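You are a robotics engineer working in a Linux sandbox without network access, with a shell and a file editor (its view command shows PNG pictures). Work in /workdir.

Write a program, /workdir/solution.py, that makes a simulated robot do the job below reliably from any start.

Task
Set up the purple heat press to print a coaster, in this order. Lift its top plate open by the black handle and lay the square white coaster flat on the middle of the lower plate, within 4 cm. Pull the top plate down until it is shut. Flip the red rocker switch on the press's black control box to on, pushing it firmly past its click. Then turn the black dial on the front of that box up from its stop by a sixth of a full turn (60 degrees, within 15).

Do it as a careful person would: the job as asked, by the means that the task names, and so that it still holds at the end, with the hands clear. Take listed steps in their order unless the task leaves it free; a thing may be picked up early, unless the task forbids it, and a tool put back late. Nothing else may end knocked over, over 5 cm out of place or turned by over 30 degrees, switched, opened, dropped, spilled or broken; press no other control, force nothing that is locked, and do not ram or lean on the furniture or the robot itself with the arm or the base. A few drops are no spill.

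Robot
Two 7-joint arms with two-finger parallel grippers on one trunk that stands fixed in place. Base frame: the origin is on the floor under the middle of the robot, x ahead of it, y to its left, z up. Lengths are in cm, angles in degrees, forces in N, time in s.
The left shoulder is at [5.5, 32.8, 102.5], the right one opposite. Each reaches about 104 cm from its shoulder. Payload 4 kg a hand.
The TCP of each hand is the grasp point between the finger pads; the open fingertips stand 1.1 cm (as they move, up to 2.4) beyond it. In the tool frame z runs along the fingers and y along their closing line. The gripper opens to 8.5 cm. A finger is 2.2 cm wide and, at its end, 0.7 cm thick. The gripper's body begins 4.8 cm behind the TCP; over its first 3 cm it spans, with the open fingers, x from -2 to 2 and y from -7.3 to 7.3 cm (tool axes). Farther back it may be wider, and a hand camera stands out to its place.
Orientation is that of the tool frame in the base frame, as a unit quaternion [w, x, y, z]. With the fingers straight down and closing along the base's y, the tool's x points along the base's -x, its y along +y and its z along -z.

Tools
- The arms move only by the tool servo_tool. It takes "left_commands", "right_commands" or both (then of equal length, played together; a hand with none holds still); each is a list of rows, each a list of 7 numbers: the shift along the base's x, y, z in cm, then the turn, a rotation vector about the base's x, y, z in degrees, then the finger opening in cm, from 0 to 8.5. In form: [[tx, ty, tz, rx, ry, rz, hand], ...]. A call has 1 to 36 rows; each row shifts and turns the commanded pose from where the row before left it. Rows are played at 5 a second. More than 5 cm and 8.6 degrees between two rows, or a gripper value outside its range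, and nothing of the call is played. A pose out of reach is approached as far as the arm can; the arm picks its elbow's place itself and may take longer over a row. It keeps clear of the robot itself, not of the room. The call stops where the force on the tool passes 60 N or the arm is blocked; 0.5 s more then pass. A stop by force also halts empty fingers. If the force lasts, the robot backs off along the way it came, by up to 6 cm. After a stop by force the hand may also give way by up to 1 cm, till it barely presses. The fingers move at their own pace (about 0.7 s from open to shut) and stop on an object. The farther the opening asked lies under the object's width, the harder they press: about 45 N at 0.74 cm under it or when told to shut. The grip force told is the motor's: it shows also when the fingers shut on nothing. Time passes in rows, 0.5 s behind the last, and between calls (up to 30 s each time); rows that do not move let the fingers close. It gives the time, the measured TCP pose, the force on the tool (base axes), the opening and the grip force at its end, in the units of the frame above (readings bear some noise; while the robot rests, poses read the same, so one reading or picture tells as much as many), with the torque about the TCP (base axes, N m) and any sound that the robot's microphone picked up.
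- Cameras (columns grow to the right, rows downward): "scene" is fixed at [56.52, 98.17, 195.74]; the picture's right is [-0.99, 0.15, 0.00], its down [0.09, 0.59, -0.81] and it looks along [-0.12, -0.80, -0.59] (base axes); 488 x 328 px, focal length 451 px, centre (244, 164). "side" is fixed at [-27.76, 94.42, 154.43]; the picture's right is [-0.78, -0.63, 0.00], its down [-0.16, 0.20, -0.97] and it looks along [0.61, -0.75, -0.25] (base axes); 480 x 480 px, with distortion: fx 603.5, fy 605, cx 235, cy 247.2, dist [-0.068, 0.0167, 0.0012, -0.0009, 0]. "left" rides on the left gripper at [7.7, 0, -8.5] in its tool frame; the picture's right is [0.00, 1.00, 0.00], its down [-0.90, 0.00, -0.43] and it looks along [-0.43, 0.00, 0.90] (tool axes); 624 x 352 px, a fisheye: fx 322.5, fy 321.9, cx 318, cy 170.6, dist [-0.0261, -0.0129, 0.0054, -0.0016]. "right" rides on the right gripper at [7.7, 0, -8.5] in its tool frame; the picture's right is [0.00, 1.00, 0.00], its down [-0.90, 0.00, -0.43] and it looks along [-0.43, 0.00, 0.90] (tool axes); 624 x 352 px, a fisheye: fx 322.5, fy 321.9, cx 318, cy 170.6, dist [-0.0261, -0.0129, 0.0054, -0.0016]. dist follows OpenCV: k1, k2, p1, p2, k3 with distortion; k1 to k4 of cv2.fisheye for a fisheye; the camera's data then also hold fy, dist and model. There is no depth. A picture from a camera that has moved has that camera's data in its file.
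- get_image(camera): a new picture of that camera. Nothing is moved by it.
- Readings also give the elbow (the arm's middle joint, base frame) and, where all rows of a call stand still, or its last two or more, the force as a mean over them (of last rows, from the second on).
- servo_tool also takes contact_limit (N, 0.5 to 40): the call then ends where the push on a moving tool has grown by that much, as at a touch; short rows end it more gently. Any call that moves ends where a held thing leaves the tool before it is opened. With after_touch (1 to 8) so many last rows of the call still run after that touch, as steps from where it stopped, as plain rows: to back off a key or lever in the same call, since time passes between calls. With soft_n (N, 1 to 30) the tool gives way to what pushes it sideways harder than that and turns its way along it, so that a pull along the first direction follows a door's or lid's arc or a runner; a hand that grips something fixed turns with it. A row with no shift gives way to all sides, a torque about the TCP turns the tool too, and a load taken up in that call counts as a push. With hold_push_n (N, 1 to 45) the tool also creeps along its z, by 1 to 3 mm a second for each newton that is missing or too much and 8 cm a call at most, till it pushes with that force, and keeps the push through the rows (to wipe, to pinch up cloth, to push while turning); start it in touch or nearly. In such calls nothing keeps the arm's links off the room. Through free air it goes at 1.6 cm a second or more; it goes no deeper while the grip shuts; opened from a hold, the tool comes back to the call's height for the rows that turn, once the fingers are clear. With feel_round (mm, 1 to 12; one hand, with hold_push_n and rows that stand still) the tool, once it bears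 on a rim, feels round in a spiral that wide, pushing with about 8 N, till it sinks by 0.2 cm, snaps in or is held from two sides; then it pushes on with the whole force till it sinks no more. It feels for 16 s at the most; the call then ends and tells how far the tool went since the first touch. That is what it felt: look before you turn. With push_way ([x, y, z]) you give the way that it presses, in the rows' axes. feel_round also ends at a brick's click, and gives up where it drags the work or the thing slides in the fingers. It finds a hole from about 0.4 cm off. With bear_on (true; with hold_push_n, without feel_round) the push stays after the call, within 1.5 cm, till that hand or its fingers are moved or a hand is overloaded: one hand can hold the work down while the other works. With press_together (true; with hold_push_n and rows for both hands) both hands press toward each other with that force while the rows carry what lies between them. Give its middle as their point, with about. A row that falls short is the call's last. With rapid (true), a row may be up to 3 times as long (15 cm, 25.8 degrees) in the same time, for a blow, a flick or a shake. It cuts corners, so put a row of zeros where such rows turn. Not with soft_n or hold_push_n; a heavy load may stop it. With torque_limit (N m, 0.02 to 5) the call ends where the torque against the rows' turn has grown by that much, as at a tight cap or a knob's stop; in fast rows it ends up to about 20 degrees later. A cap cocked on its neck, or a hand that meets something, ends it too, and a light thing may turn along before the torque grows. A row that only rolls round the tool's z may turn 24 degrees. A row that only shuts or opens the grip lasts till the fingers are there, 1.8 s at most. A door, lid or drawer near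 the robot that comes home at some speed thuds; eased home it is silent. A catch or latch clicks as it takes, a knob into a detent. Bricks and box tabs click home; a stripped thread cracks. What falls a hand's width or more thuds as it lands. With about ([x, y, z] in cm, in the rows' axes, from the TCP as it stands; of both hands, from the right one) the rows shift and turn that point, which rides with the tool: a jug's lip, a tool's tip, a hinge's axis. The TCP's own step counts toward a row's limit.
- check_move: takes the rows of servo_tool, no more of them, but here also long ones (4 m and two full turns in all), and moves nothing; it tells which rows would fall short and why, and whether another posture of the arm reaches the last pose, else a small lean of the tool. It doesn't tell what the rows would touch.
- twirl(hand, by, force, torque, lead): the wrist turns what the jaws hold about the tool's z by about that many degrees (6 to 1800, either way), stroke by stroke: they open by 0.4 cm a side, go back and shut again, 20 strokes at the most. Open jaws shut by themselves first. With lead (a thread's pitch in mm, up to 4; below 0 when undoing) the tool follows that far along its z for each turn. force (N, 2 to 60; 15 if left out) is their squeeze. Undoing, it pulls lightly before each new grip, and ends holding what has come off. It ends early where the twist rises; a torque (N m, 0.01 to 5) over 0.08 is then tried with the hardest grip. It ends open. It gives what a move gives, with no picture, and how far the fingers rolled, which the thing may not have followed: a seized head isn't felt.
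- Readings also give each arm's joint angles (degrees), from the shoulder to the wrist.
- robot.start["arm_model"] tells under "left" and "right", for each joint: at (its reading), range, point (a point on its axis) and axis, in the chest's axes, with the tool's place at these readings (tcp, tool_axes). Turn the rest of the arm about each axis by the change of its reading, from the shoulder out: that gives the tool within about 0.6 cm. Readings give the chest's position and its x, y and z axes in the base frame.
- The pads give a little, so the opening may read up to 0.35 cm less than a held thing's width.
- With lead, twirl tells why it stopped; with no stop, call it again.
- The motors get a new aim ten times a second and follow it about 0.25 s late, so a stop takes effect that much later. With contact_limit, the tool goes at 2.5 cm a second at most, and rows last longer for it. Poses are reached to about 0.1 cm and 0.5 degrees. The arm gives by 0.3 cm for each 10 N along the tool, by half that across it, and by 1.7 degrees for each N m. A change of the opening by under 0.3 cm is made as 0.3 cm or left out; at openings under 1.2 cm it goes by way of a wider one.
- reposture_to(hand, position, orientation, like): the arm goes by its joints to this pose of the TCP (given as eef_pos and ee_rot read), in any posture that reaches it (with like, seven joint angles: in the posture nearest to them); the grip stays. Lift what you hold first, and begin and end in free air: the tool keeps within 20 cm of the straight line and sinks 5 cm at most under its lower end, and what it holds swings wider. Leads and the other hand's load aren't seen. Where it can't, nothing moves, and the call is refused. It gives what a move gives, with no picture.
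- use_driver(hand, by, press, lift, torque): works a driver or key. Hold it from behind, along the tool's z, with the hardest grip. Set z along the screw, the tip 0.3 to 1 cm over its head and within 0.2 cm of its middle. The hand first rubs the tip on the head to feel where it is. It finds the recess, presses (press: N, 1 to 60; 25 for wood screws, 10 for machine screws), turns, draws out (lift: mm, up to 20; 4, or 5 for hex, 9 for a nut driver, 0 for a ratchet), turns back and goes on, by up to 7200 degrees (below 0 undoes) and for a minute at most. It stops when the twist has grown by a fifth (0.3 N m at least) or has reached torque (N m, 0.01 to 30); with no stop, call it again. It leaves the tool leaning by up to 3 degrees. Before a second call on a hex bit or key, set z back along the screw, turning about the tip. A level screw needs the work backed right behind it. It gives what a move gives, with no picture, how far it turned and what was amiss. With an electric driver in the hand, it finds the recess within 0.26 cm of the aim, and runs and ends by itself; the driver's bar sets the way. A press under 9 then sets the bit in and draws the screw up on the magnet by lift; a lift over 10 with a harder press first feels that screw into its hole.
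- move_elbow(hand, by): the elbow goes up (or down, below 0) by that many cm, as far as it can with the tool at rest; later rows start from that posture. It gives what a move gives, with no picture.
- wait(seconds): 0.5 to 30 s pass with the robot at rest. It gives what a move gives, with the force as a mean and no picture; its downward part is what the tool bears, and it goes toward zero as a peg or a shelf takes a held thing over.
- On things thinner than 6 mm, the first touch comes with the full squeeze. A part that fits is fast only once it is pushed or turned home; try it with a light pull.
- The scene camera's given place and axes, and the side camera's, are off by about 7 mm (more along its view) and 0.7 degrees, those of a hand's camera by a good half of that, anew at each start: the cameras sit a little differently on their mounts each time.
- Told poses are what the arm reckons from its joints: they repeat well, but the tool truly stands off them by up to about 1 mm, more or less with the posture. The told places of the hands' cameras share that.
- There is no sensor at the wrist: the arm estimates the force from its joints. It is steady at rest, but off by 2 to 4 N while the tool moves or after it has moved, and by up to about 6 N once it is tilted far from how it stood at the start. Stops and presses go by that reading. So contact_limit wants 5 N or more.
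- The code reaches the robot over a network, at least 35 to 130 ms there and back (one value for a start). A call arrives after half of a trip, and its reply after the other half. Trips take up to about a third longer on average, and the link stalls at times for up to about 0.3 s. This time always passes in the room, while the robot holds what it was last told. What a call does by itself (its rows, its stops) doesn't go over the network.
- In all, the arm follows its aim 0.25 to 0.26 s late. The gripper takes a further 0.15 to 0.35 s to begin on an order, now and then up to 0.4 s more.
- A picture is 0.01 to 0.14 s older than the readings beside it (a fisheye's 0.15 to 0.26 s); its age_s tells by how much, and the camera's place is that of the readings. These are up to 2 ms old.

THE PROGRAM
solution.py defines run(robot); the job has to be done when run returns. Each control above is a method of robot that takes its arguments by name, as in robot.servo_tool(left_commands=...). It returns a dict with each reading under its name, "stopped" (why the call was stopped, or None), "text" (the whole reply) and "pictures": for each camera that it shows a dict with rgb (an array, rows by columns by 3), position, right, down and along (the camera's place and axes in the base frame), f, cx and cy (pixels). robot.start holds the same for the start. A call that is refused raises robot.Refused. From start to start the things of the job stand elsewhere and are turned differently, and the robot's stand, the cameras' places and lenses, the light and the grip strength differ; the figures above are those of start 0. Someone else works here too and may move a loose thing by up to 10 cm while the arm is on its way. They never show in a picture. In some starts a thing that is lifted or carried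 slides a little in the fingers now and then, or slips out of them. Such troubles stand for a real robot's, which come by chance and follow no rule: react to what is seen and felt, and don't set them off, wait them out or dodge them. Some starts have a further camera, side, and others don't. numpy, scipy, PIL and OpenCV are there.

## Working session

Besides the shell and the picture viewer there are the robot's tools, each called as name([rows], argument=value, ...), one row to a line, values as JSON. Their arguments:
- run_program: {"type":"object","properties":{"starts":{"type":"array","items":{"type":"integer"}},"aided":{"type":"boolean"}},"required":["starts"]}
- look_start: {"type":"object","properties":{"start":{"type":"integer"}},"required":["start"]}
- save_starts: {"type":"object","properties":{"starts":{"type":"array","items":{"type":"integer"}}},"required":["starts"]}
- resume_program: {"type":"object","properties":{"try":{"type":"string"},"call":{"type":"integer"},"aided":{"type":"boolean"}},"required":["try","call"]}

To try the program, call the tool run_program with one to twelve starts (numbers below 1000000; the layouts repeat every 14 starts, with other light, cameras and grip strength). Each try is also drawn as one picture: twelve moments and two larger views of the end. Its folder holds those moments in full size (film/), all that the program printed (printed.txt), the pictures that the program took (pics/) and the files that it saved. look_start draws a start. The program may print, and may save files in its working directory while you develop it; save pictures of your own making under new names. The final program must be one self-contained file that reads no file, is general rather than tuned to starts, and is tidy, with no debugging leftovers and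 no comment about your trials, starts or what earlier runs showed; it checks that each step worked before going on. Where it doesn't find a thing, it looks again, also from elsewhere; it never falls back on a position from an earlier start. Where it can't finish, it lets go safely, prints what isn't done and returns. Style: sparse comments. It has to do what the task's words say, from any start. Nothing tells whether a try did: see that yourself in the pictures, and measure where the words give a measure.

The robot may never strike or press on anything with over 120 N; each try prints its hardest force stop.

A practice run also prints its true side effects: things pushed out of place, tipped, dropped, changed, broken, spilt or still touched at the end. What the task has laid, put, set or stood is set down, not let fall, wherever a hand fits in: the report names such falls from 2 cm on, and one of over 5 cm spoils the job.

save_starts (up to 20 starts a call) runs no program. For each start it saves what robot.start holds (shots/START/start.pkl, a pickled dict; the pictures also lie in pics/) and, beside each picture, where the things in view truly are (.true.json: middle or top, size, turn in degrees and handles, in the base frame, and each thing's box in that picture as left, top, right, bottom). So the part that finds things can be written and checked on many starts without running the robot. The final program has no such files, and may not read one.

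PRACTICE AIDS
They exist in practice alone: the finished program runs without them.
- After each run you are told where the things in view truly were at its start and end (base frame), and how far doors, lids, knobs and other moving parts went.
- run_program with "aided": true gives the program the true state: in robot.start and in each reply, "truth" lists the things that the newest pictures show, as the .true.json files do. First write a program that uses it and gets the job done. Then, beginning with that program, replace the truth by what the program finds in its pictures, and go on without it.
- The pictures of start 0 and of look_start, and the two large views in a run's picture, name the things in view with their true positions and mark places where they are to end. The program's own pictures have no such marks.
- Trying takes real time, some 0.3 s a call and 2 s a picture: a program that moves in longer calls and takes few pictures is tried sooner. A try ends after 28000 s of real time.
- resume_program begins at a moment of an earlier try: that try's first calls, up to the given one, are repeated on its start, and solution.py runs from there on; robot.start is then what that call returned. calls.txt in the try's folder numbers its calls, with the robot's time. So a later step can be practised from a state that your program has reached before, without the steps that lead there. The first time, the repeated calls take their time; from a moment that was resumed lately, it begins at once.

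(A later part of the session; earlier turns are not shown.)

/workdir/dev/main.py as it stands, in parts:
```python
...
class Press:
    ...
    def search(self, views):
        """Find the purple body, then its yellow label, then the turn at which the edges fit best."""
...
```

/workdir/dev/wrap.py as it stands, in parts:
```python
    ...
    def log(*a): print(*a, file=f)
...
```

run_program(starts=[20,21,22,23,24,25,26,27,28,29,30,31])

```text
start 20: the program ran to its end; ended at 326 s after 141 calls; force stops 0; side effects: none; picture: runs/015_start20/film.png
truly, at the start (base frame, cm): heat press top platen middle [68.4, 0.0, 102.4], turned to -0.0 degrees (shut 0.0, open 50.0); coaster blank middle [45.8, -23.3, 90.2], turned 89.0 degrees; heat press power switch middle [58.7, 19.5, 93.8], turned to -7.0 degrees (shut -7.0, open 7.0); heat press heat dial middle [58.0, 25.2, 93.8], turned to -0.0 degrees (shut 0.0, open 120.0); mug blank middle [47.0, 29.9, 94.8], turned -90.0 degrees; mug press jaw middle [61.9, 61.3, 97.0], turned to 80.0 degrees (shut 0.0, open 80.0)
truly, at the end (base frame, cm): heat press top platen middle [73.9, 0.0, 114.9], turned to 48.6 degrees (shut 0.0, open 50.0); coaster blank middle [45.6, -16.6, 90.2], turned 89.0 degrees; heat press lower platen top [67.0, 0.0, 99.2], turned -90.0 degrees; heat press power switch middle [58.7, 19.5, 93.8], turned to -7.0 degrees (shut -7.0, open 7.0); heat press heat dial middle [58.0, 25.2, 93.8], turned to -0.0 degrees (shut 0.0, open 120.0); mug blank middle [47.0, 29.9, 94.8], turned -90.0 degrees; mug press jaw middle [61.9, 61.3, 97.0], turned to 80.0 degrees (shut 0.0, open 80.0); mug press power switch middle [61.7, 64.5, 93.8], turned to -7.0 degrees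 (shut -7.0, open 7.0)
truly, parts that move: heat press top platen turns from 0 (shut) to 50 (open) degrees: -0 at the start, -0 to 48.6 on the way, 48.6 at the end; heat press power switch turns from -7 (shut) to 7 (open) degrees: -7 at the start, -7 to -7 on the way, -7 at the end; heat press heat dial turns from 0 (shut) to 120 (open) degrees: -0 at the start, -0 to -0 on the way, -0 at the end; mug press jaw turns from 0 (shut) to 80 (open) degrees: 80 at the start, 80 to 80 on the way, 80 at the end; mug press heat dial turns from 0 (shut) to 120 (open) degrees: -0 at the start, -0 to -0 on the way, -0 at the end; mug press power switch turns from -7 (shut) to 7 (open) degrees: -7 at the start, -7 to -7 on the way, -7 at the end
Stopped: the coaster did not get to the middle of the lower plate. Not done: lay the coaster on the lower plate; shut the top plate; switch the press on; turn the dial.
calls 141 press [66.99  0.2  89.89  0.01]

start 21: the program ran to its end; ended at 274 s after 100 calls; force stops 0; side effects: none; picture: runs/015_start21/film.png
truly, at the start (base frame, cm): heat press top platen middle [58.4, -5.0, 102.4], turned to -0.0 degrees (shut 0.0, open 50.0); coaster blank middle [35.0, -12.4, 90.2], turned -83.0 degrees; heat press power switch middle [48.7, 14.5, 93.8], turned to -7.0 degrees (shut -7.0, open 7.0); heat press heat dial middle [48.0, 20.2, 93.8], turned to -0.0 degrees (shut 0.0, open 120.0); mug blank middle [37.0, 13.6, 94.8], turned -90.0 degrees; mug press jaw middle [51.9, 56.3, 97.0], turned to 80.0 degrees (shut 0.0, open 80.0); mug press heat dial middle [51.0, 65.2, 93.8], turned to -0.0 degrees (shut 0.0, open 120.0); press bench middle drawer middle [46.8, 50.0, 75.3], slid to 0.0 (shut 0.0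, open 37.4)
truly, at the end (base frame, cm): heat press top platen middle [58.4, -5.0, 102.5], turned to 0.2 degrees (shut 0.0, open 50.0); coaster blank middle [56.8, -5.2, 99.4], turned -83.0 degrees; heat press power switch middle [48.7, 14.5, 93.8], turned to 7.0 degrees (shut -7.0, open 7.0); heat press heat dial middle [48.0, 20.2, 93.8], turned to 59.5 degrees (shut 0.0, open 120.0); mug press jaw middle [51.9, 56.3, 97.0], turned to 80.0 degrees (shut 0.0, open 80.0); mug blank middle [37.0, 13.6, 94.8], turned -90.0 degrees
truly, parts that move: heat press top platen turns from 0 (shut) to 50 (open) degrees: -0 at the start, -0 to 49.4 on the way, 0.2 at the end; heat press power switch turns from -7 (shut) to 7 (open) degrees: -7 at the start, -7 to 7 on the way, 7 at the end; heat press heat dial turns from 0 (shut) to 120 (open) degrees: -0 at the start, -0 to 59.5 on the way, 59.5 at the end; mug press jaw turns from 0 (shut) to 80 (open) degrees: 80 at the start, 80 to 80 on the way, 80 at the end; mug press heat dial turns from 0 (shut) to 120 (open) degrees: -0 at the start, -0 to -0 on the way, -0 at the end; press bench middle drawer slides from 0 (shut) to 374 (open) mm: 0 at the start, 0 to 0 on the way, 0 at the end; mug press power switch turns from -7 (shut) to 7 (open) degrees: -7 at the start, -7 to -7 on the way, -7 at the end
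The coaster is in the shut press, the switch is on and the dial is set.
calls 100 press [56.93 -4.91 89.95 -0.09]

start 22: the program ran to its end; ended at 278 s after 103 calls; force stops 0; side effects: none; picture: runs/015_start22/film.png
truly, at the start (base frame, cm): heat press top platen middle [58.4, -10.0, 102.4], turned to -0.0 degrees (shut 0.0, open 50.0); coaster blank middle [37.2, 12.4, 90.2], turned 140.0 degrees; heat press power switch middle [48.7, 9.5, 93.8], turned to -7.0 degrees (shut -7.0, open 7.0); heat press heat dial middle [48.0, 15.2, 93.8], turned to -0.0 degrees (shut 0.0, open 120.0); mug blank middle [37.0, 36.5, 94.8], turned -90.0 degrees; mug press jaw middle [51.9, 51.3, 97.0], turned to 80.0 degrees (shut 0.0, open 80.0); mug press heat dial middle [51.0, 60.2, 93.8], turned to -0.0 degrees (shut 0.0, open 120.0); press bench middle drawer middle [46.8, 45.0, 75.3], slid to 0.0 (shut 0.0, open 37.4); press cloth middle [39.0, 70.0, 90.3], its own corners [[45.6, 63.4, 90.1], [45.7, 64.0, 90.3], [45.3, 63.9, 90.4], [44.9, 63.5, 90.6]], 27% lying open
truly, at the end (base frame, cm): heat press top platen middle [58.4, -10.0, 102.5], turned to 0.3 degrees (shut 0.0, open 50.0); coaster blank middle [57.0, -10.4, 99.4], turned 134.0 degrees; heat press power switch middle [48.7, 9.5, 93.8], turned to 7.0 degrees (shut -7.0, open 7.0); heat press heat dial middle [48.0, 15.2, 93.8], turned to 59.7 degrees (shut 0.0, open 120.0); mug blank middle [37.0, 36.5, 94.8], turned -90.0 degrees; mug press jaw middle [51.9, 51.3, 97.0], turned to 80.0 degrees (shut 0.0, open 80.0)
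truly, parts that move: heat press top platen turns from 0 (shut) to 50 (open) degrees: -0 at the start, -0 to 49.1 on the way, 0.3 at the end; heat press power switch turns from -7 (shut) to 7 (open) degrees: -7 at the start, -7 to 7 on the way, 7 at the end; heat press heat dial turns from 0 (shut) to 120 (open) degrees: -0 at the start, -0 to 59.7 on the way, 59.7 at the end; mug press jaw turns from 0 (shut) to 80 (open) degrees: 80 at the start, 80 to 80 on the way, 80 at the end; mug press heat dial turns from 0 (shut) to 120 (open) degrees: -0 at the start, -0 to -0 on the way, -0 at the end; press bench middle drawer slides from 0 (shut) to 374 (open) mm: 0 at the start, 0 to 0 on the way, 0 at the end; mug press power switch turns from -7 (shut) to 7 (open) degrees: -7 at the start, -7 to -7 on the way, -7 at the end
The coaster is in the shut press, the switch is on and the dial is set.
calls 103 press [ 57.04 -10.    89.95   0.17]

start 23: the program ran to its end; ended at 270 s after 101 calls; force stops 0; side effects: none; picture: runs/015_start23/film.png
truly, at the start (base frame, cm): heat press top platen middle [68.4, -10.0, 102.4], turned to -0.0 degrees (shut 0.0, open 50.0); coaster blank middle [45.0, -16.0, 90.2], turned 65.0 degrees; heat press power switch middle [58.7, 9.5, 93.8], turned to -7.0 degrees (shut -7.0, open 7.0); heat press heat dial middle [58.0, 15.2, 93.8], turned to -0.0 degrees (shut 0.0, open 120.0); mug blank middle [47.0, 15.1, 94.8], turned -90.0 degrees; mug press jaw middle [61.9, 51.3, 97.0], turned to 80.0 degrees (shut 0.0, open 80.0); mug press heat dial middle [61.0, 60.2, 93.8], turned to -0.0 degrees (shut 0.0, open 120.0); press bench middle drawer middle [56.8, 45.0, 75.3], slid to 0.0 (shut 0.0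, open 37.4); press cloth middle [49.0, 70.0, 90.3], its own corners [[55.6, 63.4, 90.1], [55.7, 64.0, 90.3], [55.3, 63.9, 90.4], [54.9, 63.5, 90.6]], 27% lying open
truly, at the end (base frame, cm): heat press top platen middle [68.4, -10.0, 102.5], turned to 0.3 degrees (shut 0.0, open 50.0); coaster blank middle [67.1, -10.5, 99.4], turned 65.0 degrees; heat press power switch middle [58.7, 9.5, 93.8], turned to 7.0 degrees (shut -7.0, open 7.0); heat press heat dial middle [58.0, 15.2, 93.8], turned to 60.1 degrees (shut 0.0, open 120.0); mug press jaw middle [61.9, 51.3, 97.0], turned to 80.0 degrees (shut 0.0, open 80.0); mug blank middle [47.0, 15.1, 94.8], turned -90.0 degrees
truly, parts that move: heat press top platen turns from 0 (shut) to 50 (open) degrees: -0 at the start, -0 to 49.7 on the way, 0.3 at the end; heat press power switch turns from -7 (shut) to 7 (open) degrees: -7 at the start, -7 to 7 on the way, 7 at the end; heat press heat dial turns from 0 (shut) to 120 (open) degrees: -0 at the start, -0 to 60.1 on the way, 60.1 at the end; mug press jaw turns from 0 (shut) to 80 (open) degrees: 80 at the start, 80 to 80 on the way, 80 at the end; mug press heat dial turns from 0 (shut) to 120 (open) degrees: -0 at the start, -0 to -0 on the way, -0 at the end; press bench middle drawer slides from 0 (shut) to 374 (open) mm: 0 at the start, 0 to 0 on the way, 0 at the end; mug press power switch turns from -7 (shut) to 7 (open) degrees: -7 at the start, -7 to -7 on the way, -7 at the end
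The coaster is in the shut press, the switch is on and the dial is set.
calls 101 press [ 67.05 -10.07  89.85   0.15]

start 24: the program ran to its end; ended at 253 s after 99 calls; force stops 0; side effects: none; picture: runs/015_start24/film.png
truly, at the start (base frame, cm): heat press top platen middle [63.4, -15.0, 102.4], turned to -0.0 degrees (shut 0.0, open 50.0); coaster blank middle [43.1, -27.8, 90.2], turned -174.0 degrees; heat press power switch middle [53.7, 4.5, 93.8], turned to -7.0 degrees (shut -7.0, open 7.0); heat press heat dial middle [53.0, 10.2, 93.8], turned to -0.0 degrees (shut 0.0, open 120.0); mug press jaw middle [56.9, 46.3, 97.0], turned to 80.0 degrees (shut 0.0, open 80.0); mug press heat dial middle [56.0, 55.2, 93.8], turned to -0.0 degrees (shut 0.0, open 120.0); mug blank middle [42.0, 1.6, 94.8], turned -90.0 degrees; press cloth middle [44.0, 65.0, 90.3], its own corners [[50.6, 58.4, 90.1], [50.7, 59.0, 90.3], [50.3, 58.9, 90.4], [49.9, 58.5, 90.6]], 27% lying open; press bench middle drawer middle [51.8, 40.0, 75.3], slid to 0.0 (shut 0.0, open 37.4)
truly, at the end (base frame, cm): heat press top platen middle [63.4, -15.0, 102.5], turned to 0.3 degrees (shut 0.0, open 50.0); coaster blank middle [62.2, -15.5, 99.4], turned -174.0 degrees; heat press power switch middle [53.7, 4.5, 93.8], turned to 7.0 degrees (shut -7.0, open 7.0); heat press heat dial middle [53.0, 10.2, 93.8], turned to 59.5 degrees (shut 0.0, open 120.0); mug press jaw middle [56.9, 46.3, 97.0], turned to 80.0 degrees (shut 0.0, open 80.0); mug blank middle [42.0, 1.6, 94.8], turned -90.0 degrees
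truly, parts that move: heat press top platen turns from 0 (shut) to 50 (open) degrees: -0 at the start, -0 to 48.7 on the way, 0.3 at the end; heat press power switch turns from -7 (shut) to 7 (open) degrees: -7 at the start, -7 to 7 on the way, 7 at the end; heat press heat dial turns from 0 (shut) to 120 (open) degrees: -0 at the start, -0 to 59.5 on the way, 59.5 at the end; mug press jaw turns from 0 (shut) to 80 (open) degrees: 80 at the start, 80 to 80 on the way, 80 at the end; mug press heat dial turns from 0 (shut) to 120 (open) degrees: -0 at the start, -0 to -0 on the way, -0 at the end; press bench middle drawer slides from 0 (shut) to 374 (open) mm: 0 at the start, 0 to 0 on the way, 0 at the end
The coaster is in the shut press, the switch is on and the dial is set.
calls 99 press [ 62.   -15.    89.96  -0.27]

start 25: the program ran to its end; ended at 277 s after 103 calls; force stops 0; side effects: none; picture: runs/015_start25/film.png
truly, at the start (base frame, cm): heat press top platen middle [58.4, -10.0, 102.4], turned to -0.0 degrees (shut 0.0, open 50.0); coaster blank middle [36.2, -3.7, 90.2], turned 126.0 degrees; heat press power switch middle [48.7, 9.5, 93.8], turned to -7.0 degrees (shut -7.0, open 7.0); heat press heat dial middle [48.0, 15.2, 93.8], turned to -0.0 degrees (shut 0.0, open 120.0); mug blank middle [37.0, 42.1, 94.8], turned -90.0 degrees; mug press jaw middle [51.9, 51.3, 97.0], turned to 80.0 degrees (shut 0.0, open 80.0); mug press heat dial middle [51.0, 60.2, 93.8], turned to -0.0 degrees (shut 0.0, open 120.0); press bench middle drawer middle [46.8, 45.0, 75.3], slid to 0.0 (shut 0.0, open 37.4); press cloth middle [39.0, 70.0, 90.3], its own corners [[45.6, 63.4, 90.1], [45.7, 64.0, 90.3], [45.3, 63.9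, 90.4], [44.9, 63.5, 90.6]], 27% lying open
truly, at the end (base frame, cm): heat press top platen middle [58.4, -10.0, 102.5], turned to 0.3 degrees (shut 0.0, open 50.0); coaster blank middle [56.9, -10.2, 99.4], turned 126.0 degrees; heat press power switch middle [48.7, 9.5, 93.8], turned to 7.0 degrees (shut -7.0, open 7.0); heat press heat dial middle [48.0, 15.2, 93.8], turned to 60.1 degrees (shut 0.0, open 120.0); mug blank middle [37.0, 42.1, 94.8], turned -90.0 degrees; mug press jaw middle [51.9, 51.3, 97.0], turned to 80.0 degrees (shut 0.0, open 80.0)
truly, parts that move: heat press top platen turns from 0 (shut) to 50 (open) degrees: -0 at the start, -0 to 49.3 on the way, 0.3 at the end; heat press power switch turns from -7 (shut) to 7 (open) degrees: -7 at the start, -7 to 7 on the way, 7 at the end; heat press heat dial turns from 0 (shut) to 120 (open) degrees: -0 at the start, -0 to 60.1 on the way, 60.1 at the end; mug press jaw turns from 0 (shut) to 80 (open) degrees: 80 at the start, 80 to 80 on the way, 80 at the end; mug press heat dial turns from 0 (shut) to 120 (open) degrees: -0 at the start, -0 to -0 on the way, -0 at the end; press bench middle drawer slides from 0 (shut) to 374 (open) mm: 0 at the start, 0 to 0 on the way, 0 at the end; mug press power switch turns from -7 (shut) to 7 (open) degrees: -7 at the start, -7 to -7 on the way, -7 at the end
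The coaster is in the shut press, the switch is on and the dial is set.
calls 103 press [ 56.97 -10.07  89.78  -0.01]

start 26: the program ran to its end; ended at 256 s after 102 calls; force stops 0; side effects: none; picture: runs/015_start26/film.png
truly, at the start (base frame, cm): heat press top platen middle [58.4, -10.0, 102.4], turned to -0.0 degrees (shut 0.0, open 50.0); coaster blank middle [34.8, -15.9, 90.2], turned 173.0 degrees; heat press power switch middle [48.7, 9.5, 93.8], turned to -7.0 degrees (shut -7.0, open 7.0); heat press heat dial middle [48.0, 15.2, 93.8], turned to -0.0 degrees (shut 0.0, open 120.0); mug blank middle [37.0, 37.0, 94.8], turned -90.0 degrees; mug press jaw middle [51.9, 51.3, 97.0], turned to 80.0 degrees (shut 0.0, open 80.0); mug press power switch middle [51.7, 54.5, 93.8], turned to -7.0 degrees (shut -7.0, open 7.0); mug press heat dial middle [51.0, 60.2, 93.8], turned to -0.0 degrees (shut 0.0, open 120.0); press bench middle drawer middle [46.8, 45.0, 75.3], slid to 0.0 (shut 0.0, open 37.4); press cloth middle [39.0, 70.0, 90.3], its own corners [[45.6, 63.4, 90.1], [45.7, 64.0, 90.3], [45.3, 63.9, 90.4], [44.9, 63.5, 90.6]], 27% lying open
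truly, at the end (base frame, cm): heat press top platen middle [58.4, -10.0, 102.5], turned to 0.2 degrees (shut 0.0, open 50.0); coaster blank middle [57.0, -10.6, 99.4], turned 172.0 degrees; heat press power switch middle [48.7, 9.5, 93.8], turned to 7.0 degrees (shut -7.0, open 7.0); heat press heat dial middle [48.0, 15.2, 93.8], turned to 60.0 degrees (shut 0.0, open 120.0); mug blank middle [37.0, 37.0, 94.8], turned -90.0 degrees; mug press jaw middle [51.9, 51.3, 97.0], turned to 80.0 degrees (shut 0.0, open 80.0); mug press power switch middle [51.7, 54.5, 93.8], turned to -7.0 degrees (shut -7.0, open 7.0); mug press heat dial middle [51.0, 60.2, 93.8], turned to -0.0 degrees (shut 0.0, open 120.0)
truly, parts that move: heat press top platen turns from 0 (shut) to 50 (open) degrees: -0 at the start, -0 to 49.6 on the way, 0.2 at the end; heat press power switch turns from -7 (shut) to 7 (open) degrees: -7 at the start, -7 to 7 on the way, 7 at the end; heat press heat dial turns from 0 (shut) to 120 (open) degrees: -0 at the start, -0 to 60 on the way, 60 at the end; mug press jaw turns from 0 (shut) to 80 (open) degrees: 80 at the start, 80 to 80 on the way, 80 at the end; mug press power switch turns from -7 (shut) to 7 (open) degrees: -7 at the start, -7 to -7 on the way, -7 at the end; mug press heat dial turns from 0 (shut) to 120 (open) degrees: -0 at the start, -0 to -0 on the way, -0 at the end; press bench middle drawer slides from 0 (shut) to 374 (open) mm: 0 at the start, 0 to 0 on the way, 0 at the end
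The coaster is in the shut press, the switch is on and the dial is set.
calls 102 press [ 56.82 -10.08  89.99  -0.14]

start 27: the program ran to its end; ended at 261 s after 102 calls; force stops 0; side effects: none; picture: runs/015_start27/film.png
truly, at the start (base frame, cm): heat press top platen middle [63.4, -10.0, 102.4], turned to -0.0 degrees (shut 0.0, open 50.0); coaster blank middle [41.9, -12.7, 90.2], turned 85.0 degrees; heat press power switch middle [53.7, 9.5, 93.8], turned to -7.0 degrees (shut -7.0, open 7.0); heat press heat dial middle [53.0, 15.2, 93.8], turned to -0.0 degrees (shut 0.0, open 120.0); mug blank middle [42.0, 27.7, 94.8], turned -90.0 degrees; mug press jaw middle [56.9, 51.3, 97.0], turned to 80.0 degrees (shut 0.0, open 80.0); mug press power switch middle [56.7, 54.5, 93.8], turned to -7.0 degrees (shut -7.0, open 7.0); mug press heat dial middle [56.0, 60.2, 93.8], turned to -0.0 degrees (shut 0.0, open 120.0); press bench middle drawer middle [51.8, 45.0, 75.3], slid to 0.0 (shut 0.0, open 37.4); press cloth middle [44.0, 70.0, 90.3], its own corners [[50.6, 63.4, 90.1], [50.7, 64.0, 90.3], [50.3, 63.9, 90.4], [49.9, 63.5, 90.6]], 27% lying open
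truly, at the end (base frame, cm): heat press top platen middle [63.4, -10.0, 102.5], turned to 0.3 degrees (shut 0.0, open 50.0); coaster blank middle [62.2, -10.5, 99.4], turned 83.0 degrees; heat press power switch middle [53.7, 9.5, 93.8], turned to 7.0 degrees (shut -7.0, open 7.0); heat press heat dial middle [53.0, 15.2, 93.8], turned to 59.8 degrees (shut 0.0, open 120.0); mug blank middle [42.0, 27.7, 94.8], turned -90.0 degrees; mug press jaw middle [56.9, 51.3, 97.0], turned to 80.0 degrees (shut 0.0, open 80.0); mug press power switch middle [56.7, 54.5, 93.8], turned to -7.0 degrees (shut -7.0, open 7.0); mug press heat dial middle [56.0, 60.2, 93.8], turned to -0.0 degrees (shut 0.0, open 120.0)
truly, parts that move: heat press top platen turns from 0 (shut) to 50 (open) degrees: -0 at the start, -0 to 49.4 on the way, 0.3 at the end; heat press power switch turns from -7 (shut) to 7 (open) degrees: -7 at the start, -7 to 7 on the way, 7 at the end; heat press heat dial turns from 0 (shut) to 120 (open) degrees: -0 at the start, -0 to 59.8 on the way, 59.8 at the end; mug press jaw turns from 0 (shut) to 80 (open) degrees: 80 at the start, 80 to 80 on the way, 80 at the end; mug press power switch turns from -7 (shut) to 7 (open) degrees: -7 at the start, -7 to -7 on the way, -7 at the end; mug press heat dial turns from 0 (shut) to 120 (open) degrees: -0 at the start, -0 to -0 on the way, -0 at the end; press bench middle drawer slides from 0 (shut) to 374 (open) mm: 0 at the start, 0 to 0 on the way, 0 at the end
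The coaster is in the shut press, the switch is on and the dial is set.
calls 102 press [62.19 -9.94 89.86  0.18]

start 28: the program ran to its end; ended at 258 s after 102 calls; force stops 0; side effects: none; picture: runs/015_start28/film.png
truly, at the start (base frame, cm): heat press top platen middle [63.4, -10.0, 102.4], turned to -0.0 degrees (shut 0.0, open 50.0); coaster blank middle [41.6, -9.1, 90.2], turned 172.0 degrees; heat press power switch middle [53.7, 9.5, 93.8], turned to -7.0 degrees (shut -7.0, open 7.0); heat press heat dial middle [53.0, 15.2, 93.8], turned to -0.0 degrees (shut 0.0, open 120.0); mug blank middle [42.0, 30.6, 94.8], turned -90.0 degrees; mug press jaw middle [56.9, 51.3, 97.0], turned to 80.0 degrees (shut 0.0, open 80.0); mug press power switch middle [56.7, 54.5, 93.8], turned to -7.0 degrees (shut -7.0, open 7.0); mug press heat dial middle [56.0, 60.2, 93.8], turned to -0.0 degrees (shut 0.0, open 120.0); press bench middle drawer middle [51.8, 45.0, 75.3], slid to 0.0 (shut 0.0, open 37.4); press cloth middle [44.0, 70.0, 90.3], its own corners [[50.6, 63.4, 90.1], [50.7, 64.0, 90.3], [50.3, 63.9, 90.4], [49.9, 63.5, 90.6]], 27% lying open
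truly, at the end (base frame, cm): heat press top platen middle [63.4, -10.0, 102.5], turned to 0.3 degrees (shut 0.0, open 50.0); coaster blank middle [62.1, -10.5, 99.4], turned 173.0 degrees; heat press power switch middle [53.7, 9.5, 93.8], turned to 7.0 degrees (shut -7.0, open 7.0); heat press heat dial middle [53.0, 15.2, 93.8], turned to 59.3 degrees (shut 0.0, open 120.0); mug blank middle [42.0, 30.6, 94.8], turned -90.0 degrees; mug press jaw middle [56.9, 51.3, 97.0], turned to 80.0 degrees (shut 0.0, open 80.0)
truly, parts that move: heat press top platen turns from 0 (shut) to 50 (open) degrees: -0 at the start, -0 to 49.4 on the way, 0.3 at the end; heat press power switch turns from -7 (shut) to 7 (open) degrees: -7 at the start, -7 to 7 on the way, 7 at the end; heat press heat dial turns from 0 (shut) to 120 (open) degrees: -0 at the start, -0 to 59.3 on the way, 59.3 at the end; mug press jaw turns from 0 (shut) to 80 (open) degrees: 80 at the start, 80 to 80 on the way, 80 at the end; mug press power switch turns from -7 (shut) to 7 (open) degrees: -7 at the start, -7 to -7 on the way, -7 at the end; mug press heat dial turns from 0 (shut) to 120 (open) degrees: -0 at the start, -0 to -0 on the way, -0 at the end; press bench middle drawer slides from 0 (shut) to 374 (open) mm: 0 at the start, 0 to 0 on the way, 0 at the end
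The coaster is in the shut press, the switch is on and the dial is set.
calls 102 press [ 61.94 -10.04  89.87  -0.01]

start 29: the program ran to its end; ended at 279 s after 104 calls; force stops 0; side effects: none; picture: runs/015_start29/film.png
truly, at the start (base frame, cm): heat press top platen middle [68.4, -10.0, 102.4], turned to -0.0 degrees (shut 0.0, open 50.0); coaster blank middle [44.9, 9.8, 90.2], turned 134.0 degrees; heat press power switch middle [58.7, 9.5, 93.8], turned to -7.0 degrees (shut -7.0, open 7.0); heat press heat dial middle [58.0, 15.2, 93.8], turned to -0.0 degrees (shut 0.0, open 120.0); mug blank middle [47.0, 38.0, 94.8], turned -90.0 degrees; mug press jaw middle [61.9, 51.3, 97.0], turned to 80.0 degrees (shut 0.0, open 80.0); mug press heat dial middle [61.0, 60.2, 93.8], turned to -0.0 degrees (shut 0.0, open 120.0); press bench middle drawer middle [56.8, 45.0, 75.3], slid to 0.0 (shut 0.0, open 37.4); press cloth middle [49.0, 70.0, 90.3], its own corners [[55.6, 63.4, 90.1], [55.7, 64.0, 90.3], [55.3, 63.9, 90.4], [54.9, 63.5, 90.6]], 27% lying open
truly, at the end (base frame, cm): heat press top platen middle [68.4, -10.0, 102.5], turned to 0.3 degrees (shut 0.0, open 50.0); coaster blank middle [67.1, -10.6, 99.4], turned 129.0 degrees; heat press power switch middle [58.7, 9.5, 93.8], turned to 7.0 degrees (shut -7.0, open 7.0); heat press heat dial middle [58.0, 15.2, 93.8], turned to 59.7 degrees (shut 0.0, open 120.0); mug blank middle [47.0, 38.0, 94.8], turned -90.0 degrees; mug press jaw middle [61.9, 51.3, 97.0], turned to 80.0 degrees (shut 0.0, open 80.0)
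truly, parts that move: heat press top platen turns from 0 (shut) to 50 (open) degrees: -0 at the start, -0 to 49.1 on the way, 0.3 at the end; heat press power switch turns from -7 (shut) to 7 (open) degrees: -7 at the start, -7 to 7 on the way, 7 at the end; heat press heat dial turns from 0 (shut) to 120 (open) degrees: -0 at the start, -0 to 59.7 on the way, 59.7 at the end; mug press jaw turns from 0 (shut) to 80 (open) degrees: 80 at the start, 80 to 80 on the way, 80 at the end; mug press heat dial turns from 0 (shut) to 120 (open) degrees: -0 at the start, -0 to -0 on the way, -0 at the end; press bench middle drawer slides from 0 (shut) to 374 (open) mm: 0 at the start, 0 to 0 on the way, 0 at the end; mug press power switch turns from -7 (shut) to 7 (open) degrees: -7 at the start, -7 to -7 on the way, -7 at the end
The coaster is in the shut press, the switch is on and the dial is set.
calls 104 press [66.92 -9.94 89.85  0.04]

start 30: the program ran to its end; ended at 282 s after 109 calls; force stops 0; side effects: none; picture: runs/015_start30/film.png
truly, at the start (base frame, cm): heat press top platen middle [78.4, -10.0, 102.4], turned to -0.0 degrees (shut 0.0, open 50.0); coaster blank middle [56.1, 3.3, 90.2], turned 55.0 degrees; heat press power switch middle [68.7, 9.5, 93.8], turned to -7.0 degrees (shut -7.0, open 7.0); heat press heat dial middle [68.0, 15.2, 93.8], turned to -0.0 degrees (shut 0.0, open 120.0); mug blank middle [57.0, 36.7, 94.8], turned -90.0 degrees; mug press jaw middle [71.9, 51.3, 97.0], turned to 80.0 degrees (shut 0.0, open 80.0)
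truly, at the end (base frame, cm): heat press top platen middle [78.4, -10.0, 102.5], turned to 0.3 degrees (shut 0.0, open 50.0); coaster blank middle [76.8, -10.2, 99.4], turned 54.0 degrees; heat press power switch middle [68.7, 9.5, 93.8], turned to 7.0 degrees (shut -7.0, open 7.0); heat press heat dial middle [68.0, 15.2, 93.8], turned to 59.7 degrees (shut 0.0, open 120.0); mug blank middle [57.0, 36.7, 94.8], turned -90.0 degrees; mug press jaw middle [71.9, 51.3, 97.0], turned to 80.0 degrees (shut 0.0, open 80.0)
truly, parts that move: heat press top platen turns from 0 (shut) to 50 (open) degrees: -0 at the start, -0 to 48.5 on the way, 0.3 at the end; heat press power switch turns from -7 (shut) to 7 (open) degrees: -7 at the start, -7 to 7 on the way, 7 at the end; heat press heat dial turns from 0 (shut) to 120 (open) degrees: -0 at the start, -0 to 59.7 on the way, 59.7 at the end; mug press jaw turns from 0 (shut) to 80 (open) degrees: 80 at the start, 80 to 80 on the way, 80 at the end; mug press power switch turns from -7 (shut) to 7 (open) degrees: -7 at the start, -7 to -7 on the way, -7 at the end; mug press heat dial turns from 0 (shut) to 120 (open) degrees: -0 at the start, -0 to -0 on the way, -0 at the end
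The coaster is in the shut press, the switch is on and the dial is set.
calls 109 press [77.03 -9.9  90.    0.26]

start 31: the program ran to its end; ended at 274 s after 99 calls; force stops 0; side effects: none; picture: runs/015_start31/film.png
truly, at the start (base frame, cm): heat press top platen middle [73.4, -5.0, 102.4], turned to -0.0 degrees (shut 0.0, open 50.0); coaster blank middle [49.6, -24.1, 90.2], turned 162.0 degrees; heat press power switch middle [63.7, 14.5, 93.8], turned to -7.0 degrees (shut -7.0, open 7.0); heat press heat dial middle [63.0, 20.2, 93.8], turned to -0.0 degrees (shut 0.0, open 120.0); mug blank middle [52.0, 21.2, 94.8], turned -90.0 degrees; mug press jaw middle [66.9, 56.3, 97.0], turned to 80.0 degrees (shut 0.0, open 80.0)
truly, at the end (base frame, cm): heat press top platen middle [73.4, -5.0, 102.5], turned to 0.2 degrees (shut 0.0, open 50.0); coaster blank middle [71.9, -5.4, 99.4], turned 163.0 degrees; heat press power switch middle [63.7, 14.5, 93.8], turned to 7.0 degrees (shut -7.0, open 7.0); heat press heat dial middle [63.0, 20.2, 93.8], turned to 59.8 degrees (shut 0.0, open 120.0); mug press jaw middle [66.9, 56.3, 97.0], turned to 80.0 degrees (shut 0.0, open 80.0); mug blank middle [52.0, 21.2, 94.8], turned -90.0 degrees
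truly, parts that move: heat press top platen turns from 0 (shut) to 50 (open) degrees: -0 at the start, -0 to 48.5 on the way, 0.2 at the end; heat press power switch turns from -7 (shut) to 7 (open) degrees: -7 at the start, -7 to 7 on the way, 7 at the end; heat press heat dial turns from 0 (shut) to 120 (open) degrees: -0 at the start, -0 to 59.8 on the way, 59.8 at the end; mug press jaw turns from 0 (shut) to 80 (open) degrees: 80 at the start, 80 to 80 on the way, 80 at the end; mug press power switch turns from -7 (shut) to 7 (open) degrees: -7 at the start, -7 to -7 on the way, -7 at the end; mug press heat dial turns from 0 (shut) to 120 (open) degrees: -0 at the start, -0 to -0 on the way, -0 at the end
The coaster is in the shut press, the switch is on and the dial is set.
calls 99 press [71.72 -5.   89.92 -0.3 ]
```

```bash
cd /workdir; sed -n '/^26 /,/^60 /p' runs/015_start20/log.txt | cut -c1-190; grep -h bench_edge runs/015*/log.txt | cut -c1-25 | tr '\n' ' '
```

```text
26 open_lid PIC right
      refine (array([66.99,  0.2 , 89.89,  0.01]), 96)
27 place_coaster/find_coaster PIC right
      best_square 0.43 [-10.2  -32.8    0.25]
      best_square 0.09 [-6.8  15.8   9.45]
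28 place_coaster/find_coaster PIC left
      best_square 0.84 [-21.2  -23.2    0.25]
      best_square 0.25 [ 13.2  -11.6    9.45]
29 slide_to_edge/slide r rep t97 [-24.27 -27.81  17.12] f [-2  0  0] w 2.95 q [ -8   1   6 108 -30  66  85]
30 slide_to_edge/slide PIC right
      best_square 1.00 [-21.2  -23.4    0.25]
31 slide_to_edge/slide r ser t99 [-21.35 -23.03   6.96] f [0 1 2] w 2.95 q [ -8  11  -4 118 -36  44  88]
32 slide_to_edge/slide r ser t103 [-21.2  -23.03   3.2 ] f [-3  2  2] w 2.95 q [ -9  15  -6 121 -40  38  95] stopped in row 16 (right hand): the force on the tool changed by as much as was a
33 slide_to_edge/slide PIC right
      best_square 0.57 [-21.13 -23.21   0.25]
34 slide_to_edge/slide r ser t106 [-21.3  -13.78   3.18] f [ 0 -3  8] w 3.0 q [  5  16  -9 120 -38  30  78]
35 slide_to_edge/slide PIC right
      best_square 0.57 [-21.24 -13.96   0.25]
36 slide_to_edge/slide r ser t108 [-21.39 -16.27   3.17] f [-3  4  8] w 3.0 q [  0  15  -9 121 -40  32  84]
37 slide_to_edge/slide r ser t110 [-23.87 -20.53  14.03] f [-2  1 -1] w 2.95 q [ -4   2  -4 113 -30  54  75]
38 place_coaster/find_coaster PIC right
      best_square 0.98 [-21.2  -16.6    0.25]
      best_square 0.02 [-13.6  -10.6    9.45]
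39 place_coaster/carry r rep t114 [-26.42 -27.88   8.24] f [-2  2  1] w 2.95 q [-47  50   0 132 -68  89  91]
40 place_coaster/carry r ser t116 [-26.23 -27.37   2.79] f [ -9 -13  48] w 2.48 q [-46  61   0 130 -69  87 100]
41 place_coaster/carry r ser t117 [-26.2  -27.31   1.44] f [ -6 -11  35] w 0.0 q [-46  62   0 130 -70  85 101]
42 place_coaster/carry r ser t123 [-26.24 -27.29   2.83] f [-2 -4 36] w 2.59 q [-46  60  -1 130 -70  86 100]
43 place_coaster/carry r ser t125 [-29.07 -33.3    0.27] f [0 2 1] w 3.0 q [-53  63   4 124 -60  89  98]
44 place_coaster/carry r ser t126 [-31.06 -33.3    7.32] f [-2  4 -1] w 3.0 q [-56  51   5 129 -56  93  93]
45 place_coaster/carry r rep t129 [ -9.96 -26.99  21.02] f [-2  2  0] w 3.0 q [-22  15  -3  98 -55  63  99]
46 place_coaster/find_coaster PIC right
      best_square 0.81 [-21.4  -16.6    0.25]
      best_square 0.04 [  9.8  -16.     9.45]
47 place_coaster/carry r rep t132 [-26.69 -27.87   8.19] f [-2  3  0] w 3.0 q [-47  50   0 132 -68  89  92]
48 place_coaster/carry r ser t134 [-26.4  -27.34   2.79] f [-10 -14  46] w 2.48 q [-46  61  -1 130 -69  87 100]
49 place_coaster/carry r ser t135 [-26.38 -27.29   1.42] f [ -7 -10  30] w 0.0 q [-46  62  -1 130 -69  85 101]
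50 place_coaster/carry r ser t137 [-26.36 -27.24   2.82] f [-2 -4 35] w 2.59 q [-46  60  -1 130 -69  86 100]
51 place_coaster/carry r ser t138 [-29.17 -33.27   0.32] f [-2  3  1] w 3.0 q [-54  63   4 124 -60  89  98]
52 place_coaster/carry r ser t139 [-31.19 -33.32   7.25] f [-2  2  2] w 3.0 q [-56  51   5 129 -56  93  93]
53 place_coaster/carry r rep t142 [-10.   -26.92  21.03] f [0 2 0] w 3.0 q [-20  15  -1  98 -55  64  99]
54 place_coaster/find_coaster PIC right
      best_square 0.81 [-21.4  -16.4    0.25]
      best_square 0.05 [  9.8  -16.     9.45]
55 place_coaster/carry r rep t146 [-26.76 -27.84   8.23] f [-2  2  0] w 3.0 q [-47  50   0 132 -68  90  92]
56 place_coaster/carry r ser t147 [-26.51 -27.39   2.78] f [-10 -14  46] w 2.48 q [-46  62   0 130 -69  88 101]
57 place_coaster/carry r ser t148 [-26.46 -27.34   1.42] f [ -6 -10  31] w 0.0 q [-46  62   0 130 -69  86 102]
58 place_coaster/carry r ser t155 [-26.51 -27.31   2.83] f [-1 -3 36] w 2.59 q [-47  60   0 130 -69  86 101]
59 place_coaster/carry r ser t156 [-29.28 -33.32   0.2 ] f [-2  3  0] w 3.0 q [-53  63   4 124 -60  90  98]
60 place_coaster/carry r ser t158 [-31.31 -33.34   7.25] f [-2  2  1] w 3.0 q [-56  51   6 129 -56  93  93]
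      bench_edge -18.4000       bench_edge -27.9000       bench_edge -27.8500       bench_edge -28.0000       bench_edge -28.1500       bench_edge -27.9500       bench_edge -28.0500       bench_edge -28.0000       bench_edge -27.9500       bench_edge -27.8500       bench_edge -27.9000       bench_edge -27.8000 
```

```bash
cd /workdir/dev; cat > summ.py <<'E'
import sys,glob,re,numpy as np
for f in sorted(glob.glob(f'/workdir/runs/{sys.argv[1]}_start*/log.txt')):
    L=open(f).read().split('\n'); out=[]; ctx=''; fmax={}; i=0
    for j,l in enumerate(L):
        if l[:1].isdigit():
            ctx=l.split()[1]
            m=re.search(r' f \[([^\]]*)\]',l)
            if m:
                F=np.linalg.norm([float(x) for x in m.group(1).split()]); k=ctx.split('/')[-1]; fmax[k]=max(fmax.get(k,0),F)
            if 'REFUSED' in l or 'reach' in l or ('stopped' in l and 'changed by as' not in l): out.append('!!'+l.split()[0]+l[l.find(' q ')+38:][:70])
            if 'PIC' in l and ctx.endswith('find_coaster'):
                a=[(float(x.split()[1]),x[x.find('['):]) for x in L[j+1:j+3]]; s,p=max(a); p=[round(float(x),1) for x in p.strip('[]').split()]
                out.append('F%s%.2f(%g,%g%s)'%(l.split()[-1][0],s,p[0],p[1],'^' if p[2]>5 else ''))
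            elif 'PIC' in l and ctx.endswith(('/slide','centred','carry')): out.append(L[j+1].split()[1][1:])
        elif 'lid_angle' in l: out.append('lid'+l.split()[1])
        elif 'display' in l and 'False' in l: out.append('DARK')
        elif 'search' in l: out.append(l[l.rfind('['):-1])
        elif 'Traceback' in l: out.append('TRACEBACK')
    print(f.split('/')[-2][9:],*out,{k:int(v) for k,v in fmax.items() if v>18})
E
python3 summ.py 015 | cut -c1-330; sed -n '/^46 /,/^68 /p' ../runs/015_start30/log.txt | cut -c1-150
```

```text
20 [179, 136] lid49.0 Fr0.43(-10.2,-32.8) Fl0.84(-21.2,-23.2) .00 .57 .57 Fr0.98(-21.2,-16.6) Fr0.81(-21.4,-16.6) Fr0.81(-21.4,-16.4) Fr0.81(-21.4,-16.6) Fr0.81(-21.4,-16.4) Fr0.81(-21.4,-16.4) Fr0.80(-21.4,-16.4) Fr0.81(-21.4,-16.4) Fr0.82(-21.4,-16.6) Fr0.81(-21.4,-16.4) Fr0.81(-21.4,-16.6) Fr0.82(-21.4,-16.4) Fr0.81(-21.4,-16
21 [165, 131] lid50.0 Fr0.79(-22,-7.4) .00 .59 .59 .55 Fr0.98(-21.2,-26) Fr1.00(-3.8,-13.2^) .00 .60 Fr0.96(-0.2,-0.2^) .95 lid0.5 {}
22 [167, 114] lid48.5 Fr0.97(-19.8,22.6) .99 .56 .56 .58 .57 .57 Fr0.99(-21.4,-26) Fr1.00(-3.6,-13^) .00 .59 Fr0.95(0.2,-0.2^) .97 lid0.0 {}
23 [173, 152] lid50.0 Fr0.90(-22,-5.8) .99 .55 .55 .54 .55 Fr0.88(-21.2,-26.6) Fr1.00(-4,-13.2^) .00 .56 Fr0.97(0.2,-0.6^) .96 lid0.5 {}
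24 [178, 101] lid49.0 Fr0.78(-19,-12.8) .99 .56 .59 .56 Fr0.99(-21.2,-26.4) Fr1.00(-3.6,-13.2^) .00 .60 Fr0.96(0.2,-0.4^) .96 lid0.5 {}
25 [151, 121] lid50.0 Fr1.00(-20.8,6.4) .00 .59 .61 .59 .58 Fr0.96(-21.6,-26.2) Fr1.00(-3.6,-13^) .99 .57 Fr0.93(-0,-0^) .97 lid0.5 {}
26 [170, 112] lid50.0 Fr0.89(-22,-5.8) .99 .58 .58 .57 .57 Fr0.98(-21.4,-26.4) Fr1.00(-3.8,-13.4^) .00 .58 Fr0.99(0.2,-0.6^) .97 lid0.0 {}
27 [174, 131] lid49.0 Fr0.99(-20,-2.6) .00 .57 .56 .56 .55 Fr0.95(-21.4,-26.4) Fr0.99(-3.8,-13.2^) .00 .58 Fr0.97(0.2,-0.4^) .97 lid0.5 {}
28 [191, 113] lid49.0 Fr0.99(-20.4,1) .99 .58 .57 .57 .57 Fr0.99(-21.4,-26.2) Fr0.99(-3.8,-13^) .00 .59 Fr1.00(0.2,-0.4^) .96 lid0.5 {}
29 [158, 151] lid49.5 Fr0.99(-22,20) .95 .58 .57 .58 .58 .59 Fr0.90(-21.6,-26.2) Fr1.00(-3.6,-13^) .00 .56 Fr0.92(0.2,-0.6^) .96 lid1.0 {}
30 [162, 149] lid49.0 Fr0.99(-20.8,13.4) .95 .17 Fr0.71(-18.2,23) .96 .60 .58 .56 .57 .59 Fr0.86(-21.4,-26) Fr1.00(-3.8,-12.8^) .00 .60 Fr0.91(-0.2,-0^) .99 lid0.5 {}
31 [186, 165] lid48.5 Fr0.42(-10.6,-32.8) Fl0.80(-22.4,-19.2) .00 .56 .56 .63 Fr0.94(-21.4,-26.2) Fr1.00(-3.8,-13^) .00 .56 Fr0.97(-0,-0.4^) .98 lid0.0 {}
46 slide_to_edge/slide r ser t125 [-21.65 -22.73   3.23] f [0 4 7] w 3.04 q [-31  30 -22 100 -24  46  89]
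47 slide_to_edge/slide PIC right
      best_square 0.59 [-21.38 -23.32   0.25]
48 slide_to_edge/slide r ser t127 [-21.5  -25.65   3.22] f [2 5 9] w 3.04 q [-34  31 -21  98 -23  48  92]
49 slide_to_edge/slide r ser t128 [-23.96 -29.89  14.1 ] f [1 1 2] w 3.0 q [-40  22 -20  89 -22  68  89]
50 place_coaster/find_coaster PIC right
      best_square 0.86 [-21.4  -26.     0.25]
      best_square 0.00 [-14.   -16.     9.45]
51 place_coaster/carry r rep t133 [-26.7  -37.45   8.25] f [-1  7  6] w 3.0 q [-54  58  -1  89 -65 104  60]
52 place_coaster/carry r ser t134 [-26.29 -36.32   0.2 ] f [-2  7  6] w 3.0 q [-55  68  -5  87 -62  98  66]
53 place_coaster/carry r ser t137 [-23.77 -31.1    0.34] f [-2  7  6] w 3.0 q [-51  66  -7  93 -66  92  68]
54 place_coaster/carry r ser t138 [-23.77 -31.11   0.39] f [-2  7  8] w 0.48 q [-51  67  -8  93 -66  92  68]
55 place_coaster/carry r ser t142 [ -5.94 -17.92  11.77] f [0 6 5] w 0.48 q [-32  60 -15  78 -81  80  46]
56 place_coaster/carry r ser t145 [ -5.98 -17.93   9.59] f [-1  6  6] w 0.48 q [-32  62 -15  78 -81  80  48] stopped in row 12 (right hand): the force
57 place_coaster/carry r ser t146 [ -5.98 -17.93   9.59] f [-1  6  5] w 3.0 q [-32  62 -15  78 -81  80  48]
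58 place_coaster/carry r ser t148 [ -8.99 -24.24   9.61] f [0 7 5] w 3.0 q [-38  62 -13  78 -77  86  48]
59 place_coaster/carry r ser t149 [-10.97 -24.31  16.58] f [-1  7  5] w 3.0 q [-40  53 -14  82 -77  86  43]
60 place_coaster/carry r rep t152 [-10.01 -27.01  20.98] f [2 3 2] w 3.0 q [-27  32  -2  71 -51  74  95]
61 place_coaster/find_coaster PIC right
      best_square 0.51 [-0.4  -9.8   0.25]
      best_square 1.00 [ -3.8  -12.8    9.45]
62 place_coaster/slide r rep t155 [-11.41 -21.14  21.03] f [1 4 2] w 3.0 q [-22  27  -1  80 -52  68  94]
63 place_coaster/slide PIC right
      best_square 1.00 [ -3.8  -12.8    9.45]
64 place_coaster/slide r ser t157 [ -4.45 -13.24  16.04] f [1 4 2] w 3.0 q [-12  36  -3  74 -53  58  90]
65 place_coaster/slide r ser t161 [ -4.41 -13.23  12.2 ] f [1 4 4] w 3.0 q [-13  38  -5  78 -55  53  96] stopped in row 17 (right hand): the force on 
66 place_coaster/slide PIC right
      best_square 0.60 [ -3.59 -12.84   9.45]
67 place_coaster/slide r ser t164 [-0.89 -0.52 12.2 ] f [-1  2  9] w 3.0 q [  1  42  -5  71 -52  45  83]
68 place_coaster/slide r ser t166 [-6.47 -6.86 18.79] f [1 3 2] w 3.0 q [ -6  31  -5  78 -51  53  84]
```

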